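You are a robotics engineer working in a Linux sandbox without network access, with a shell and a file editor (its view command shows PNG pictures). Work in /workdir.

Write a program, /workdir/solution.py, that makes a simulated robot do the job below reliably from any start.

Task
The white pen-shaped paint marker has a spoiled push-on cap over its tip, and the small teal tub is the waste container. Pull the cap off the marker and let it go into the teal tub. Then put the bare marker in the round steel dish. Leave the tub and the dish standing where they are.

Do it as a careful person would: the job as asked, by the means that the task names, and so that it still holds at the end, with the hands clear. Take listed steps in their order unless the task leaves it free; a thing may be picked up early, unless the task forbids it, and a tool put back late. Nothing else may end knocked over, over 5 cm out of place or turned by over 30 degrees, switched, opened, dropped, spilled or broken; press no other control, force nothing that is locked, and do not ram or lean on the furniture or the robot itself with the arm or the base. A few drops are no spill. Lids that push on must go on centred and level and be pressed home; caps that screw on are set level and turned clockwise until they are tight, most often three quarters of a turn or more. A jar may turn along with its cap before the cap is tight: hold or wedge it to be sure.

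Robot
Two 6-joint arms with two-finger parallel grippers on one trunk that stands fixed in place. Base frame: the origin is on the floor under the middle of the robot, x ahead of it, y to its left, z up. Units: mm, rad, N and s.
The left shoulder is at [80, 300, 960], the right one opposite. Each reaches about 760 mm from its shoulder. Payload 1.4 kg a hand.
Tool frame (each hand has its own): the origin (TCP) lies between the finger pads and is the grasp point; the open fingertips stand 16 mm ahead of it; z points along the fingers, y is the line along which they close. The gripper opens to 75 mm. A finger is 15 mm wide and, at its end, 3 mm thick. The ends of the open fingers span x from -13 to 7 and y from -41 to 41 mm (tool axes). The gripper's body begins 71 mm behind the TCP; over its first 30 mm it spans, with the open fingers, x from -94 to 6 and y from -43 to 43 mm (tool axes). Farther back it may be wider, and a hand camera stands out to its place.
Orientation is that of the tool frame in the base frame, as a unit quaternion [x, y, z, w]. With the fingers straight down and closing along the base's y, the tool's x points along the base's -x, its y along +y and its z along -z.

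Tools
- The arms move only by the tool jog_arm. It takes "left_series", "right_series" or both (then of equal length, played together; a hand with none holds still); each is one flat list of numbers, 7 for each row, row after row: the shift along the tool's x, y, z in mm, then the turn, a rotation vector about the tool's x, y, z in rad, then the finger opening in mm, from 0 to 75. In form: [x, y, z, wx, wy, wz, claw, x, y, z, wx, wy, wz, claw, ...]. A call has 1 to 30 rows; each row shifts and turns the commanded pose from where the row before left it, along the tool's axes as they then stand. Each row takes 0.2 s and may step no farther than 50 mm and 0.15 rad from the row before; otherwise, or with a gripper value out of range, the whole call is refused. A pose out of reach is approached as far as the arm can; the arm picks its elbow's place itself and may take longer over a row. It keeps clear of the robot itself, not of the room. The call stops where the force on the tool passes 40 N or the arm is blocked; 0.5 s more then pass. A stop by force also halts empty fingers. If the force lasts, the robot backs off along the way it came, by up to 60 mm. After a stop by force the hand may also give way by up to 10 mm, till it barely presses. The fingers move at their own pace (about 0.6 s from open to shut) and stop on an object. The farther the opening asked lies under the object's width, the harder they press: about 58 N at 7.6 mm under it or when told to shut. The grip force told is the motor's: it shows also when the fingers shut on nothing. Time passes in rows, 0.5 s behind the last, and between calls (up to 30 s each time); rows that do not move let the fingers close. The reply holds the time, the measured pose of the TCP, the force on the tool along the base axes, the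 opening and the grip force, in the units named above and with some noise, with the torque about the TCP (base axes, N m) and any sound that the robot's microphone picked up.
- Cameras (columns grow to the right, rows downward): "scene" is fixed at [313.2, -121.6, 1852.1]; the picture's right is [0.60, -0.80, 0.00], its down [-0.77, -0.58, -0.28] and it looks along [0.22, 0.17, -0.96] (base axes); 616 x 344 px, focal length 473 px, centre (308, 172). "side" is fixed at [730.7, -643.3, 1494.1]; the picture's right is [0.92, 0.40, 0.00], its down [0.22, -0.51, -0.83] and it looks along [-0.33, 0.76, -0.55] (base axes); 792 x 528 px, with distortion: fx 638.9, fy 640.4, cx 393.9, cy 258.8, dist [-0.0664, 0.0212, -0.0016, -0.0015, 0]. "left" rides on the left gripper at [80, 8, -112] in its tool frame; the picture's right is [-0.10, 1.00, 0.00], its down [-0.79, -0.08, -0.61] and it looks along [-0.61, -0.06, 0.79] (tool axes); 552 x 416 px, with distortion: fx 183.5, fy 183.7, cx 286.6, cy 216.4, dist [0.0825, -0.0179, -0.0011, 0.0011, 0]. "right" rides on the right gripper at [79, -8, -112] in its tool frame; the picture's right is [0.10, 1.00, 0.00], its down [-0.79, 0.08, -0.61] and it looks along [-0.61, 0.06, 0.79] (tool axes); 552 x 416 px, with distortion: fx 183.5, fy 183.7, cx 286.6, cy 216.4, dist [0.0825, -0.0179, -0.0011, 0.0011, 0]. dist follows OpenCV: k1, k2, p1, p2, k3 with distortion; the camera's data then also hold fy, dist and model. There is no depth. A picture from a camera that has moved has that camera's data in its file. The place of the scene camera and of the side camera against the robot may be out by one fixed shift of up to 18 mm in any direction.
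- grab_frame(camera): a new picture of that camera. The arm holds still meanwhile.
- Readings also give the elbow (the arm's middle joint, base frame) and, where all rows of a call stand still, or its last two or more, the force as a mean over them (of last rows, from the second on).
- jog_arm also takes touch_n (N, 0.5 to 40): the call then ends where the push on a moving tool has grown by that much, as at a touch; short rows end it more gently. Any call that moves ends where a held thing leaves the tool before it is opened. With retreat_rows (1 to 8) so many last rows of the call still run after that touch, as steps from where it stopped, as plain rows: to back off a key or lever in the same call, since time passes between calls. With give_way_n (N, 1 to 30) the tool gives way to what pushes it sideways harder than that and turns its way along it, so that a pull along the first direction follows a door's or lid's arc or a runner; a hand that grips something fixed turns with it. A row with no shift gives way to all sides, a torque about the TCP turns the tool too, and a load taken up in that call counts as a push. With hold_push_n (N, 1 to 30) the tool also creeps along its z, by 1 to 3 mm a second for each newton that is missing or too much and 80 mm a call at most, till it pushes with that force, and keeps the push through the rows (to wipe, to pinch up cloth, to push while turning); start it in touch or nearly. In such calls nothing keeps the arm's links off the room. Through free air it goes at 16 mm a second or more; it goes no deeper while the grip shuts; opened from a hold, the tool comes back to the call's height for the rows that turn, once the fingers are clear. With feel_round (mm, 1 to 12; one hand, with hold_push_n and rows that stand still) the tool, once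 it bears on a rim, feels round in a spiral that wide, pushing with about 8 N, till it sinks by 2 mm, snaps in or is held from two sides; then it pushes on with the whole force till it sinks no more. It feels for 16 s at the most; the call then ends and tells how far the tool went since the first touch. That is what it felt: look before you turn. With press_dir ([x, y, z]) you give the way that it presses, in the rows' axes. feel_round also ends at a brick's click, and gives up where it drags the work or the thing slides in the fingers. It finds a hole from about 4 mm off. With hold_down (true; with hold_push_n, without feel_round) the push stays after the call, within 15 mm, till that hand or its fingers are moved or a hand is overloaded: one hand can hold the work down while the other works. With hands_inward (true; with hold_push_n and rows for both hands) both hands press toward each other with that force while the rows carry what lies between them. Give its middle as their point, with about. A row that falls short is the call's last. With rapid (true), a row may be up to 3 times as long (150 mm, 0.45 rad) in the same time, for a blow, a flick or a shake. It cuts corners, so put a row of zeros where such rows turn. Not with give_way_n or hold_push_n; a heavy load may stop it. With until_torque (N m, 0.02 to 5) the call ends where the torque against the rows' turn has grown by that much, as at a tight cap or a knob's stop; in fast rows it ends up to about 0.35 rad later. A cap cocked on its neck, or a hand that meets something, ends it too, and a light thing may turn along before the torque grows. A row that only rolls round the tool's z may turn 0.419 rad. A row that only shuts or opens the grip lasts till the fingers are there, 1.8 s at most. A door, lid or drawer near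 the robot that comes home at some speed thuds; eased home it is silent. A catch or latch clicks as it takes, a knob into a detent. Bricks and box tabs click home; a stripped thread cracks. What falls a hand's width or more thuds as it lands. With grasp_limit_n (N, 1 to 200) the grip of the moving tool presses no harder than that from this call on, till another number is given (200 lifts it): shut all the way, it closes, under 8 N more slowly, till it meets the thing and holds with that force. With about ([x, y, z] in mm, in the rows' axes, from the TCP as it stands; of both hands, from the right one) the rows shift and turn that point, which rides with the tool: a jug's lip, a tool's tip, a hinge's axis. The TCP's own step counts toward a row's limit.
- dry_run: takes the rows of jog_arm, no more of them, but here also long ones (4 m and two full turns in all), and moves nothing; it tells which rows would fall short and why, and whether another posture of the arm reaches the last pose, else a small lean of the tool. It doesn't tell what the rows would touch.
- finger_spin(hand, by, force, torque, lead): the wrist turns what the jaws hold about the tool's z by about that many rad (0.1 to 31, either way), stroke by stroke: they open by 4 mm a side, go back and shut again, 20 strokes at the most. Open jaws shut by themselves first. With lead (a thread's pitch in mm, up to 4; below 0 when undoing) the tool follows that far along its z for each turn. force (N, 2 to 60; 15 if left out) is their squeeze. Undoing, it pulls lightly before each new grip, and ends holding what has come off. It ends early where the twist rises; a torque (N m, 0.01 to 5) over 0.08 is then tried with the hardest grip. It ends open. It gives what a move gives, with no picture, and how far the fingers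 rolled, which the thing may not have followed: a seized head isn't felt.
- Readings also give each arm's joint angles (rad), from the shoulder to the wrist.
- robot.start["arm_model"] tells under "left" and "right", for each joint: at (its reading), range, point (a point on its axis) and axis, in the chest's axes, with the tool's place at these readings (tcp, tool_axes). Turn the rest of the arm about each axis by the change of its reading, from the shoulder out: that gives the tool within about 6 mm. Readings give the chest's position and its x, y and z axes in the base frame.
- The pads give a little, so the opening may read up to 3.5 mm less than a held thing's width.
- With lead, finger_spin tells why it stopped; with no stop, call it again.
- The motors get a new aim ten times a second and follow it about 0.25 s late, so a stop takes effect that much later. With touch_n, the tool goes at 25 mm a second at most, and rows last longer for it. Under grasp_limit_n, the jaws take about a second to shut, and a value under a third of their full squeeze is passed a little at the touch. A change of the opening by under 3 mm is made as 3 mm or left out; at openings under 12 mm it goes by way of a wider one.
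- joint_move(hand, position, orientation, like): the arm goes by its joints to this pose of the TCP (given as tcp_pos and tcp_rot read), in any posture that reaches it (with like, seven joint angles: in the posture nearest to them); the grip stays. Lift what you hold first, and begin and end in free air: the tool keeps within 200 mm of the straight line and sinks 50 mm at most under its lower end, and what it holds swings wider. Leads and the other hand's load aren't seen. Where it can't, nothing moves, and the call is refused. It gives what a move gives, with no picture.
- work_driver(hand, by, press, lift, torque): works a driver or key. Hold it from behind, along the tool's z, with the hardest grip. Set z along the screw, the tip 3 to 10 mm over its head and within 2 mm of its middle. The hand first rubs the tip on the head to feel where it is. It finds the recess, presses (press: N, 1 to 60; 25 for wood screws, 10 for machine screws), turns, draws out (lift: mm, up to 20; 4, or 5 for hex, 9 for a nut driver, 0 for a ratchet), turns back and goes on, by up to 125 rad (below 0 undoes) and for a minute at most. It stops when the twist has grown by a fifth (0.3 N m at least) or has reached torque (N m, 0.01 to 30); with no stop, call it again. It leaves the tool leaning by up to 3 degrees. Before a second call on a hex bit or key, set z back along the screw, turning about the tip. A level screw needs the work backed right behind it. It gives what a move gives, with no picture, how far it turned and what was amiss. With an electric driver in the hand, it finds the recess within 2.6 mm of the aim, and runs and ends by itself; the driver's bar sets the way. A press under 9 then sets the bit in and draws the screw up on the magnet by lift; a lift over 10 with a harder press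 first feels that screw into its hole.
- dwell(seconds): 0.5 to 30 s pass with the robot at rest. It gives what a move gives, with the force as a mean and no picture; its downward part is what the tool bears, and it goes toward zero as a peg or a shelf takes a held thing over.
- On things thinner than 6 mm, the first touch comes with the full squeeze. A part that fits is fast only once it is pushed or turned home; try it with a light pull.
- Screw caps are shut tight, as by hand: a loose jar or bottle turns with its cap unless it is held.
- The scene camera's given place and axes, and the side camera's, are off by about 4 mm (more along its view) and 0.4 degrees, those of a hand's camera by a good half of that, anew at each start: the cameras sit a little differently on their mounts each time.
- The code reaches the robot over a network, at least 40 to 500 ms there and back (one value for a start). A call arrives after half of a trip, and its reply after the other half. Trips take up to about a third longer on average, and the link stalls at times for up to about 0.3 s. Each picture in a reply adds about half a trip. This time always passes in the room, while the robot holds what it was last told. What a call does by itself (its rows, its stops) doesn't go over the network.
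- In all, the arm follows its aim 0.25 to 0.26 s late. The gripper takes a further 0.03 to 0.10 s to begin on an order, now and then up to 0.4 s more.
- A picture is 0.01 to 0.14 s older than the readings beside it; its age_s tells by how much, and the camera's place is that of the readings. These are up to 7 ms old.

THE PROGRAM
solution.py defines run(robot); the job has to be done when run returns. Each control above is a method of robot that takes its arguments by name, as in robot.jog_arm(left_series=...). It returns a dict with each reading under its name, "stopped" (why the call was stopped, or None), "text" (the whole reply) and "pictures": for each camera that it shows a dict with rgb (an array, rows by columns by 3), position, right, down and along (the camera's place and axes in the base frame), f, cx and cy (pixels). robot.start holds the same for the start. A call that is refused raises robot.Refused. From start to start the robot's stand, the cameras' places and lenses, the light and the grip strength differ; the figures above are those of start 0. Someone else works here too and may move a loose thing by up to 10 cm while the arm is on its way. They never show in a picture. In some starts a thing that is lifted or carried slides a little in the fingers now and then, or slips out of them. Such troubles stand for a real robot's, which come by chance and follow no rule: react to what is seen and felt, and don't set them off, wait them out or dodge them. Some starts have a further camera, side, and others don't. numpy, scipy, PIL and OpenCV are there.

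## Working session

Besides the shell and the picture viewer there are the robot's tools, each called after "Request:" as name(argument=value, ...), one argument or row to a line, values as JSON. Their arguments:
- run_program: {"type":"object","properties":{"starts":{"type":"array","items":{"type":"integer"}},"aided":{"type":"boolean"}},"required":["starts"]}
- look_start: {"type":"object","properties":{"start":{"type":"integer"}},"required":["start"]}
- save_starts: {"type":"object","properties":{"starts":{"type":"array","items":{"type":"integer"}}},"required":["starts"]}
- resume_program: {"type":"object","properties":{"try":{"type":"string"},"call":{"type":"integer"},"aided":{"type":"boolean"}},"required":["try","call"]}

Start 0 reads:
t: 0.0
left_tcp_pos: [398.1, 301.7, 885.3]
left_tcp_rot: [0.0, 1.0, -0.002, 0.003]
left_ft_force: [0.0, 0.3, -0.2]
left_wrist_torque: [-0.01, -0.03, 0.0]
left_gripper_width: 75.0
left_grip_force: 0.0
left_joint angles: [-0.005, 0.466, 0.0, 1.628, 1.042, 1.567, -0.005]
left_elbow: [197.9, 301.0, 1196.0]
right_tcp_pos: [393.8, -301.2, 884.2]
right_tcp_rot: [0.0, 1.0, 0.002, -0.007]
right_ft_force: [0.5, -1.0, -0.7]
right_wrist_torque: [0.02, 0.0, -0.01]
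right_gripper_width: 75.0
right_grip_force: 0.0
right_joint angles: [-0.005, 0.469, 0.0, 1.63, 1.058, 1.567, -0.003]
right_elbow: [199.1, -301.0, 1195.0]
chest position: [-0.1, -0.1, 960.0]
chest axes: [[1.0, 0.0, 0.0], [0.0, 1.0, 0.0], [0.0, 0.0, 1.0]]
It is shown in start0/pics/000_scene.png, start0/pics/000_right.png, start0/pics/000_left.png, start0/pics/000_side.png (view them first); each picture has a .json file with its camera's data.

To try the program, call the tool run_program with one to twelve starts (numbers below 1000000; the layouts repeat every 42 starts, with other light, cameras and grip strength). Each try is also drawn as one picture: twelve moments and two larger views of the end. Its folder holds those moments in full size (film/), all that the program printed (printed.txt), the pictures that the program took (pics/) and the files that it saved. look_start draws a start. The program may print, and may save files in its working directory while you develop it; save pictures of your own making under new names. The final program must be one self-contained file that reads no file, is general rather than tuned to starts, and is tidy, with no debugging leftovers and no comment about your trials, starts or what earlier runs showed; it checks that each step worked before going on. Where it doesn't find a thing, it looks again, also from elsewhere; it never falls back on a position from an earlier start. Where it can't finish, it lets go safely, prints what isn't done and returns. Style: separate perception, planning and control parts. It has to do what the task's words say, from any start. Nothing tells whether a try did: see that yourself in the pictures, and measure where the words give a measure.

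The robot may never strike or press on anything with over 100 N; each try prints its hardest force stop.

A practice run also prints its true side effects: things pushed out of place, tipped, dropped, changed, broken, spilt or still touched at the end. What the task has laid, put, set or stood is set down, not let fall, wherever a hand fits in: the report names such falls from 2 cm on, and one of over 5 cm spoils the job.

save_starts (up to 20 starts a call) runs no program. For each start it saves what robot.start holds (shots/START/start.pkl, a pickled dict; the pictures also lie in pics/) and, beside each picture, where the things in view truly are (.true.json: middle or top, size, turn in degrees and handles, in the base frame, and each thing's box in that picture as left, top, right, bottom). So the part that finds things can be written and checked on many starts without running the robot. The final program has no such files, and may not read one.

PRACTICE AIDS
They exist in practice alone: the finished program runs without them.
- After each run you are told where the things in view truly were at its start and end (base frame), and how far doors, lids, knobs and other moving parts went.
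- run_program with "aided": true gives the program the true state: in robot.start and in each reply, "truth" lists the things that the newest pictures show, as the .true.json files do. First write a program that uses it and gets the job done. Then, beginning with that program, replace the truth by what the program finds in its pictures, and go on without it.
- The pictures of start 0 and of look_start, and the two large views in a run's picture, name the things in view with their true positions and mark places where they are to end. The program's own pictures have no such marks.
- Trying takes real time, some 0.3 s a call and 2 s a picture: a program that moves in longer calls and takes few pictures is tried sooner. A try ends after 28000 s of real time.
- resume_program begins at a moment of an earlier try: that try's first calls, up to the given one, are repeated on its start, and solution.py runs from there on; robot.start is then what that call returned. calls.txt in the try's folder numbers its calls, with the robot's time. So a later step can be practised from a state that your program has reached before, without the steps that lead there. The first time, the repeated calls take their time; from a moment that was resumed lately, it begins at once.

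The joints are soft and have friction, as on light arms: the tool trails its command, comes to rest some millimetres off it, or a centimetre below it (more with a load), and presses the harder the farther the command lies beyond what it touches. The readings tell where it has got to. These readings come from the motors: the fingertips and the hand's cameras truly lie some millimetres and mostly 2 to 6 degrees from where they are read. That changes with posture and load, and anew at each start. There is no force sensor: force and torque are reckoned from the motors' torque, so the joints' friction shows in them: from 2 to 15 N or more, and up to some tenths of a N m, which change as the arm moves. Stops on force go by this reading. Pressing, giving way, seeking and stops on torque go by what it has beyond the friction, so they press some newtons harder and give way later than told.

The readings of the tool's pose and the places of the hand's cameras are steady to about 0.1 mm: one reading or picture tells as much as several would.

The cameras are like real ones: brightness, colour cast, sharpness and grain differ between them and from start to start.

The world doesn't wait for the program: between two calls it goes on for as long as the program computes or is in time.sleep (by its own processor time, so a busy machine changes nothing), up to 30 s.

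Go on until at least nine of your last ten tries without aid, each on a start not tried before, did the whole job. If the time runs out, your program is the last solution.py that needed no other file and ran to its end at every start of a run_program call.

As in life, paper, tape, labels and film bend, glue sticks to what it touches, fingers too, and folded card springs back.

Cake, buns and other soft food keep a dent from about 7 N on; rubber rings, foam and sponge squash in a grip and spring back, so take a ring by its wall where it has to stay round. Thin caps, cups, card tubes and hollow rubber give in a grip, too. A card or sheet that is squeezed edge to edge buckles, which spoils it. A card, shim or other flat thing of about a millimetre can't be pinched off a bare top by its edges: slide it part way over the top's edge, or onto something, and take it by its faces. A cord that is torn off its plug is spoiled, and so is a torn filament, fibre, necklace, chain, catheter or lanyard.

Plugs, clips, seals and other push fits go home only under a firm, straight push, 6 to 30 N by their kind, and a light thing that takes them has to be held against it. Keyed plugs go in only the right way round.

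```bash
cd /workdir; ls -laR . | head -50; for f in start0/pics/*.json; do echo $f; cat $f; echo; done; nproc; free -g; python3 -c "import cv2, numpy, scipy; print(cv2.__version__, numpy.__version__, scipy.__version__)"; pip list 2>/dev/null
```

```text
.:
total 16
drwxr-xr-x  4 agent agent 4096 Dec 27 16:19 .
drwxr-xr-x 22 root  root  4096 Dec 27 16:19 ..
drwxr-xr-x  2 agent agent 4096 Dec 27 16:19 pics
drwxr-xr-x  3 agent agent 4096 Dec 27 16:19 start0

./pics:
total 8
drwxr-xr-x 2 agent agent 4096 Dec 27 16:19 .
drwxr-xr-x 4 agent agent 4096 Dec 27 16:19 ..

./start0:
total 12
drwxr-xr-x 3 agent agent 4096 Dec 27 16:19 .
drwxr-xr-x 4 agent agent 4096 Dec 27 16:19 ..
drwxr-xr-x 2 agent agent 4096 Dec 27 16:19 pics

./start0/pics:
total 1480
drwxr-xr-x 2 agent agent   4096 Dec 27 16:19 .
drwxr-xr-x 3 agent agent   4096 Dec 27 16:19 ..
-rw-r--r-- 1 agent agent    276 Jan  1  1970 000_left.json
-rw-r--r-- 1 agent agent 286767 Jan  1  1970 000_left.png
-rw-r--r-- 1 agent agent    275 Jan  1  1970 000_right.json
-rw-r--r-- 1 agent agent 341993 Jan  1  1970 000_right.png
-rw-r--r-- 1 agent agent    196 Jan  1  1970 000_scene.json
-rw-r--r-- 1 agent agent 321485 Jan  1  1970 000_scene.png
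-rw-r--r-- 1 agent agent    275 Jan  1  1970 000_side.json
-rw-r--r-- 1 agent agent 528784 Jan  1  1970 000_side.png
start0/pics/000_left.json
{"position": [318.0, 310.2, 996.9], "right": [0.0976, 0.9953, -0.0031], "down": [0.7831, -0.0748, 0.6175], "along": [0.6143, -0.0627, -0.7866], "f": 183.5, "cx": 286.6, "cy": 216.4, "fy": 183.7, "dist": [0.0825, -0.0179, -0.0011, 0.0011, 0], "model": "radial", "age_s": 0.019}
start0/pics/000_right.json
{"position": [316.7, -309.5, 997.9], "right": [-0.0966, 0.9953, 0.0038], "down": [0.7953, 0.0749, 0.6016], "along": [0.5985, 0.0612, -0.7988], "f": 183.5, "cx": 286.6, "cy": 216.4, "fy": 183.7, "dist": [0.0825, -0.0179, -0.0011, 0.0011, 0], "model": "radial", "age_s": 0.048}
start0/pics/000_scene.json
{"position": [313.2, -121.6, 1852.1], "right": [0.6042, -0.7968, 0.0], "down": [-0.7659, -0.5807, -0.276], "along": [0.2199, 0.1667, -0.9612], "f": 472.6, "cx": 308.0, "cy": 172.0, "age_s": 0.038}
start0/pics/000_side.json
{"position": [730.7, -643.3, 1494.1], "right": [0.9178, 0.397, 0.0], "down": [0.2201, -0.5087, -0.8323], "along": [-0.3305, 0.7639, -0.5543], "f": 638.9, "cx": 393.9, "cy": 258.8, "fy": 640.4, "dist": [-0.0664, 0.0212, -0.0016, -0.0015, 0], "model": "radial", "age_s": 0.022}
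2
               total        used        free      shared  buff/cache   available
Mem:               3           0           3           0           0           3
Swap:              0           0           0
4.12.0 2.3.5 1.16.1
```

View /workdir/start0/pics/000_scene.png

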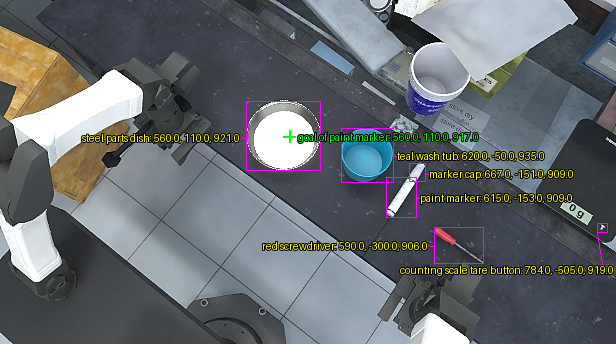

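View /workdir/start0/pics/000_side.png

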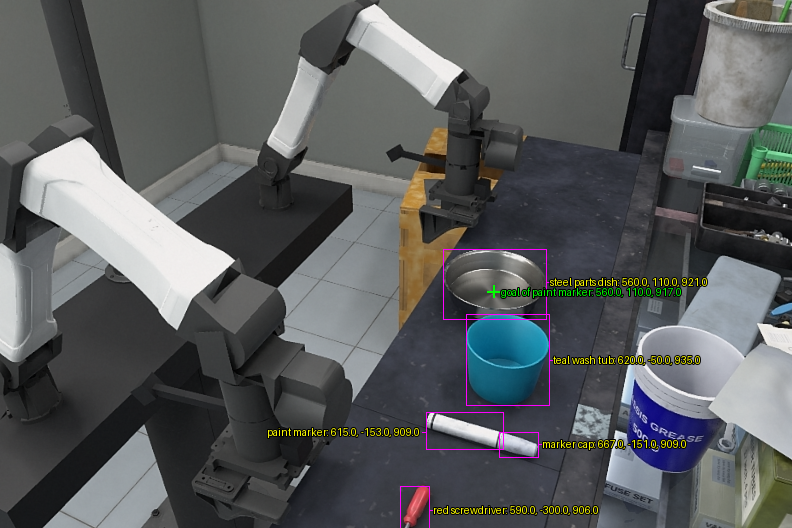

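View /workdir/start0/pics/000_left.png

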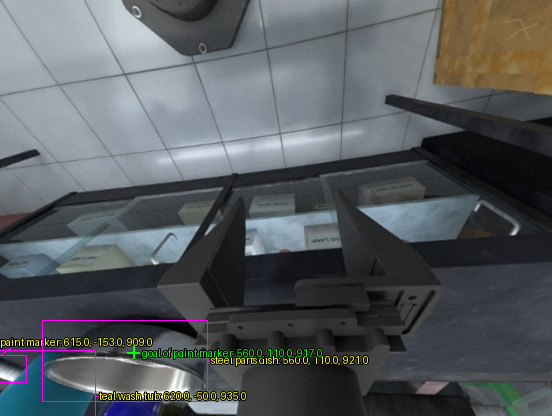

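View /workdir/start0/pics/000_right.png

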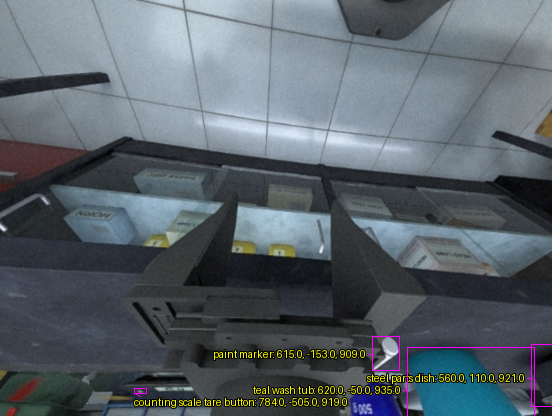

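Request:
save_starts(
  starts=[0,1,2,3,4,5,6,7,8,9,10,11,12,13,14,15,16,17,18,19],
)

```text
shots/0: start.pkl, pics/000_scene.true.json, pics/000_right.true.json, pics/000_left.true.json, pics/000_side.true.json
shots/1: start.pkl, pics/000_scene.true.json, pics/000_right.true.json, pics/000_left.true.json, pics/000_side.true.json
shots/2: start.pkl, pics/000_scene.true.json, pics/000_right.true.json, pics/000_left.true.json, pics/000_side.true.json
shots/3: start.pkl, pics/000_scene.true.json, pics/000_right.true.json, pics/000_left.true.json, pics/000_side.true.json
shots/4: start.pkl, pics/000_scene.true.json, pics/000_right.true.json, pics/000_left.true.json, pics/000_side.true.json
shots/5: start.pkl, pics/000_scene.true.json, pics/000_right.true.json, pics/000_left.true.json, pics/000_side.true.json
shots/6: start.pkl, pics/000_scene.true.json, pics/000_right.true.json, pics/000_left.true.json, pics/000_side.true.json
shots/7: start.pkl, pics/000_scene.true.json, pics/000_right.true.json, pics/000_left.true.json, pics/000_side.true.json
shots/8: start.pkl, pics/000_scene.true.json, pics/000_right.true.json, pics/000_left.true.json, pics/000_side.true.json
shots/9: start.pkl, pics/000_scene.true.json, pics/000_right.true.json, pics/000_left.true.json, pics/000_side.true.json
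shots/10: start.pkl, pics/000_scene.true.json, pics/000_right.true.json, pics/000_left.true.json, pics/000_side.true.json
shots/11: start.pkl, pics/000_scene.true.json, pics/000_right.true.json, pics/000_left.true.json, pics/000_side.true.json
shots/12: start.pkl, pics/000_scene.true.json, pics/000_right.true.json, pics/000_left.true.json, pics/000_side.true.json
shots/13: start.pkl, pics/000_scene.true.json, pics/000_right.true.json, pics/000_left.true.json, pics/000_side.true.json
shots/14: start.pkl, pics/000_scene.true.json, pics/000_right.true.json, pics/000_left.true.json, pics/000_side.true.json
shots/15: start.pkl, pics/000_scene.true.json, pics/000_right.true.json, pics/000_left.true.json, pics/000_side.true.json
shots/16: start.pkl, pics/000_scene.true.json, pics/000_right.true.json, pics/000_left.true.json, pics/000_side.true.json
shots/17: start.pkl, pics/000_scene.true.json, pics/000_right.true.json, pics/000_left.true.json, pics/000_side.true.json
shots/18: start.pkl, pics/000_scene.true.json, pics/000_right.true.json, pics/000_left.true.json, pics/000_side.true.json
shots/19: start.pkl, pics/000_scene.true.json, pics/000_right.true.json, pics/000_left.true.json, pics/000_side.true.json
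```

Request:
save_starts(
  starts=[20,21,22,23,24,25,26,27,28,29,30,31,32,33,34,35,36,37,38,39],
)

```text
shots/20: start.pkl, pics/000_scene.true.json, pics/000_right.true.json, pics/000_left.true.json, pics/000_side.true.json
shots/21: start.pkl, pics/000_scene.true.json, pics/000_right.true.json, pics/000_left.true.json, pics/000_side.true.json
shots/22: start.pkl, pics/000_scene.true.json, pics/000_right.true.json, pics/000_left.true.json, pics/000_side.true.json
shots/23: start.pkl, pics/000_scene.true.json, pics/000_right.true.json, pics/000_left.true.json, pics/000_side.true.json
shots/24: start.pkl, pics/000_scene.true.json, pics/000_right.true.json, pics/000_left.true.json, pics/000_side.true.json
shots/25: start.pkl, pics/000_scene.true.json, pics/000_right.true.json, pics/000_left.true.json, pics/000_side.true.json
shots/26: start.pkl, pics/000_scene.true.json, pics/000_right.true.json, pics/000_left.true.json, pics/000_side.true.json
shots/27: start.pkl, pics/000_scene.true.json, pics/000_right.true.json, pics/000_left.true.json, pics/000_side.true.json
shots/28: start.pkl, pics/000_scene.true.json, pics/000_right.true.json, pics/000_left.true.json, pics/000_side.true.json
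shots/29: start.pkl, pics/000_scene.true.json, pics/000_right.true.json, pics/000_left.true.json, pics/000_side.true.json
shots/30: start.pkl, pics/000_scene.true.json, pics/000_right.true.json, pics/000_left.true.json, pics/000_side.true.json
shots/31: start.pkl, pics/000_scene.true.json, pics/000_right.true.json, pics/000_left.true.json, pics/000_side.true.json
shots/32: start.pkl, pics/000_scene.true.json, pics/000_right.true.json, pics/000_left.true.json, pics/000_side.true.json
shots/33: start.pkl, pics/000_scene.true.json, pics/000_right.true.json, pics/000_left.true.json, pics/000_side.true.json
shots/34: start.pkl, pics/000_scene.true.json, pics/000_right.true.json, pics/000_left.true.json, pics/000_side.true.json
shots/35: start.pkl, pics/000_scene.true.json, pics/000_right.true.json, pics/000_left.true.json, pics/000_side.true.json
shots/36: start.pkl, pics/000_scene.true.json, pics/000_right.true.json, pics/000_left.true.json, pics/000_side.true.json
shots/37: start.pkl, pics/000_scene.true.json, pics/000_right.true.json, pics/000_left.true.json, pics/000_side.true.json
shots/38: start.pkl, pics/000_scene.true.json, pics/000_right.true.json, pics/000_left.true.json, pics/000_side.true.json
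shots/39: start.pkl, pics/000_scene.true.json, pics/000_right.true.json, pics/000_left.true.json, pics/000_side.true.json
```

```bash
cd /workdir; ls -R shots/0; cat shots/0/pics/000_scene.true.json; python3 -c "
import pickle
s=pickle.load(open('shots/0/start.pkl','rb'))
for k,v in s.items():
    if k=='pictures':
        for c,p in v.items(): print(c,{a:(b.shape if a=='rgb' else b) for a,b in p.items()})
    else: print(k,':',v)
"
```

```text
shots/0:
pics
start.pkl

shots/0/pics:
000_left.json
000_left.png
000_left.true.json
000_right.json
000_right.png
000_right.true.json
000_scene.json
000_scene.png
000_scene.true.json
000_side.json
000_side.png
000_side.true.json
{"time_s": 0.0, "things": [{"name": "paint marker", "centre": [615.0, -153.0, 909.0], "size": [17.0, 17.0, 110.0], "yaw": -88.0, "tilt": 90, "foot_top_z": [896.0, 922.0], "box": [386, 177, 416, 217]}, {"name": "steel parts dish", "centre": [560.0, 110.0, 921.0], "size": [150.0, 146.0, 42.0], "yaw": -90.0, "tilt": 0, "foot_top_z": [900.0, 942.0], "box": [246, 101, 320, 170]}, {"name": "red screwdriver", "centre": [590.0, -300.0, 906.0], "size": [110.0, 15.0, 13.0], "yaw": -90.0, "tilt": 0, "foot_top_z": [900.0, 913.0], "box": [434, 227, 483, 263]}, {"name": "marker cap", "centre": [667.0, -151.0, 909.0], "size": [18.0, 18.0, 41.0], "yaw": -88.0, "tilt": 90, "foot_top_z": [897.0, 922.0], "box": [409, 163, 425, 181]}, {"name": "teal wash tub", "centre": [620.0, -50.0, 935.0], "size": [100.0, 100.0, 70.0], "yaw": -90.0, "tilt": 0, "foot_top_z": [900.0, 970.0], "box": [341, 128, 393, 182]}, {"name": "counting scale tare button", "centre": [784.0, -505.0, 919.0], "handles": [[784.0, -505.0, 921.0]], "moves": "slides", "axis": [0.0, 0.0, -1.0], "now": -0.0, "shut_open": [0.0, 2.0], "box": [597, 223, 607, 232]}]}stopped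 : None
text : t: 0.0
left_tcp_pos: [398.1, 301.7, 885.3]
left_tcp_rot: [0.0, 1.0, -0.002, 0.003]
left_ft_force: [0.0, 0.3, -0.2]
left_wrist_torque: [-0.01, -0.03, 0.0]
left_gripper_width: 75.0
left_grip_force: 0.0
left_joint angles: [-0.005, 0.466, 0.0, 1.628, 1.042, 1.567, -0.005]
left_elbow: [197.9, 301.0, 1196.0]
right_tcp_pos: [393.8, -301.2, 884.2]
right_tcp_rot: [0.0, 1.0, 0.002, -0.007]
right_ft_force: [0.5, -1.0, -0.7]
right_wrist_torque: [0.02, 0.0, -0.01]
right_gripper_width: 75.0
right_grip_force: 0.0
right_joint angles: [-0.005, 0.469, 0.0, 1.63, 1.058, 1.567, -0.003]
right_elbow: [199.1, -301.0, 1195.0]
chest position: [-0.1, -0.1, 960.0]
chest axes: [[1.0, 0.0, 0.0], [0.0, 1.0, 0.0], [0.0, 0.0, 1.0]]
t : 0.0
left_tcp_pos : [398.1, 301.7, 885.3]
left_tcp_rot : [0.0, 1.0, -0.002, 0.003]
left_ft_force : [0.0, 0.3, -0.2]
left_wrist_torque : [-0.01, -0.03, 0.0]
left_gripper_width : 75.0
left_grip_force : 0.0
left_joint angles : [-0.005, 0.466, 0.0, 1.628, 1.042, 1.567, -0.005]
left_elbow : [197.9, 301.0, 1196.0]
right_tcp_pos : [393.8, -301.2, 884.2]
right_tcp_rot : [0.0, 1.0, 0.002, -0.007]
right_ft_force : [0.5, -1.0, -0.7]
right_wrist_torque : [0.02, 0.0, -0.01]
right_gripper_width : 75.0
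right_grip_force : 0.0
right_joint angles : [-0.005, 0.469, 0.0, 1.63, 1.058, 1.567, -0.003]
right_elbow : [199.1, -301.0, 1195.0]
chest position : [-0.1, -0.1, 960.0]
chest axes : [[1.0, 0.0, 0.0], [0.0, 1.0, 0.0], [0.0, 0.0, 1.0]]
scene {'position': array([ 313.2, -121.6, 1852.1]), 'right': array([ 0.6042, -0.7968,  0.    ]), 'down': array([-0.7659, -0.5807, -0.276 ]), 'along': array([ 0.2199,  0.1667, -0.9612]), 'f': 472.6, 'cx': 308.0, 'cy': 172.0, 'age_s': 0.038, 'rgb': (344, 616, 3)}
right {'position': array([ 316.7, -309.5,  997.9]), 'right': array([-0.0966,  0.9953,  0.0038]), 'down': array([0.7953, 0.0749, 0.6016]), 'along': array([ 0.5985,  0.0612, -0.7988]), 'f': 183.5, 'cx': 286.6, 'cy': 216.4, 'fy': 183.7, 'dist': array([ 0.0825, -0.0179, -0.0011,  0.0011,  0.    ]), 'model': 'radial', 'age_s': 0.048, 'rgb': (416, 552, 3)}
left {'position': array([318. , 310.2, 996.9]), 'right': array([ 0.0976,  0.9953, -0.0031]), 'down': array([ 0.7831, -0.0748,  0.6175]), 'along': array([ 0.6143, -0.0627, -0.7866]), 'f': 183.5, 'cx': 286.6, 'cy': 216.4, 'fy': 183.7, 'dist': array([ 0.0825, -0.0179, -0.0011,  0.0011,  0.    ]), 'model': 'radial', 'age_s': 0.019, 'rgb': (416, 552, 3)}
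side {'position': array([ 730.7, -643.3, 1494.1]), 'right': array([0.9178, 0.397 , 0.    ]), 'down': array([ 0.2201, -0.5087, -0.8323]), 'along': array([-0.3305,  0.7639, -0.5543]), 'f': 638.9, 'cx': 393.9, 'cy': 258.8, 'fy': 640.4, 'dist': array([-0.0664,  0.0212, -0.0016, -0.0015,  0.    ]), 'model': 'radial', 'age_s': 0.022, 'rgb': (528, 792, 3)}
arm_model : {'left': {'at': [-0.00576, 0.4653, 0.0, 1.62804, 1.04231, 1.56731, -0.00559], 'range': [[-2.58309, 3.01942], [-1.53589, 2.05949], [0.0, 0.0], [0.03491, 3.05433], [-1.53589, 1.53589], [0.03491, 3.10669], [-2.05949, 2.05949]], 'point': [[60.0, 300.0, -40.9], [80.0, 300.1, 0.0], [80.0, 300.1, 0.0], [198.4, 300.8, 235.9], [440.7, 302.2, 165.7], [480.6, 302.4, 91.9], [441.3, 302.1, 56.4]], 'axis': [[0.0, 0.0, -1.0], [-0.0058, 1.0, 0.0], [0.0, 0.0, 0.0], [-0.0058, 1.0, 0.0], [-0.0058, 1.0, 0.0], [1.0, 0.0058, 0.0059], [-0.006, 0.0035, 1.0]], 'slides': [False, False, False, False, False, False, False], 'tcp': [398.1, 301.6, -74.9], 'tool_axes': [[-1.0, -0.0002, -0.006], [-0.0002, 1.0, -0.0035], [0.006, -0.0035, -1.0]]}, 'right': {'at': [-0.00436, 0.46914, 0.0, 1.62926, 1.05697, 1.56783, -0.00419], 'range': [[-2.58309, 3.01942], [-1.53589, 2.05949], [0.0, 0.0], [0.03491, 3.05433], [-1.53589, 1.53589], [0.03491, 3.10669], [-2.05949, 2.05949]], 'point': [[60.0, -300.0, -40.9], [80.0, -300.1, 0.0], [80.0, -300.1, 0.0], [199.4, -300.6, 235.5], [441.3, -301.7, 163.9], [479.7, -301.9, 89.4], [439.7, -301.6, 54.6]], 'axis': [[0.0, 0.0, 1.0], [0.0044, 1.0, 0.0], [0.0, 0.0, 0.0], [0.0044, 1.0, 0.0], [0.0044, 1.0, 0.0], [-0.9999, 0.0044, 0.014], [-0.0139, 0.003, -0.9999]], 'slides': [False, False, False, False, False, False, False], 'tcp': [393.9, -301.2, -75.7], 'tool_axes': [[-0.9999, 0.0003, 0.0139], [0.0003, 1.0, 0.003], [-0.0139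, 0.003, -0.9999]]}}
```

Request:
save_starts(
  starts=[40,41,42,43,44,45,46,47,48,49,50,51,52,53,54,55,56,57,58,59],
)

```text
shots/40: start.pkl, pics/000_scene.true.json, pics/000_right.true.json, pics/000_left.true.json, pics/000_side.true.json
shots/41: start.pkl, pics/000_scene.true.json, pics/000_right.true.json, pics/000_left.true.json, pics/000_side.true.json
shots/42: start.pkl, pics/000_scene.true.json, pics/000_right.true.json, pics/000_left.true.json, pics/000_side.true.json
shots/43: start.pkl, pics/000_scene.true.json, pics/000_right.true.json, pics/000_left.true.json, pics/000_side.true.json
shots/44: start.pkl, pics/000_scene.true.json, pics/000_right.true.json, pics/000_left.true.json, pics/000_side.true.json
shots/45: start.pkl, pics/000_scene.true.json, pics/000_right.true.json, pics/000_left.true.json, pics/000_side.true.json
shots/46: start.pkl, pics/000_scene.true.json, pics/000_right.true.json, pics/000_left.true.json, pics/000_side.true.json
shots/47: start.pkl, pics/000_scene.true.json, pics/000_right.true.json, pics/000_left.true.json, pics/000_side.true.json
shots/48: start.pkl, pics/000_scene.true.json, pics/000_right.true.json, pics/000_left.true.json, pics/000_side.true.json
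shots/49: start.pkl, pics/000_scene.true.json, pics/000_right.true.json, pics/000_left.true.json, pics/000_side.true.json
shots/50: start.pkl, pics/000_scene.true.json, pics/000_right.true.json, pics/000_left.true.json, pics/000_side.true.json
shots/51: start.pkl, pics/000_scene.true.json, pics/000_right.true.json, pics/000_left.true.json, pics/000_side.true.json
shots/52: start.pkl, pics/000_scene.true.json, pics/000_right.true.json, pics/000_left.true.json, pics/000_side.true.json
shots/53: start.pkl, pics/000_scene.true.json, pics/000_right.true.json, pics/000_left.true.json, pics/000_side.true.json
shots/54: start.pkl, pics/000_scene.true.json, pics/000_right.true.json, pics/000_left.true.json, pics/000_side.true.json
shots/55: start.pkl, pics/000_scene.true.json, pics/000_right.true.json, pics/000_left.true.json, pics/000_side.true.json
shots/56: start.pkl, pics/000_scene.true.json, pics/000_right.true.json, pics/000_left.true.json, pics/000_side.true.json
shots/57: start.pkl, pics/000_scene.true.json, pics/000_right.true.json, pics/000_left.true.json, pics/000_side.true.json
shots/58: start.pkl, pics/000_scene.true.json, pics/000_right.true.json, pics/000_left.true.json, pics/000_side.true.json
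shots/59: start.pkl, pics/000_scene.true.json, pics/000_right.true.json, pics/000_left.true.json, pics/000_side.true.json
```

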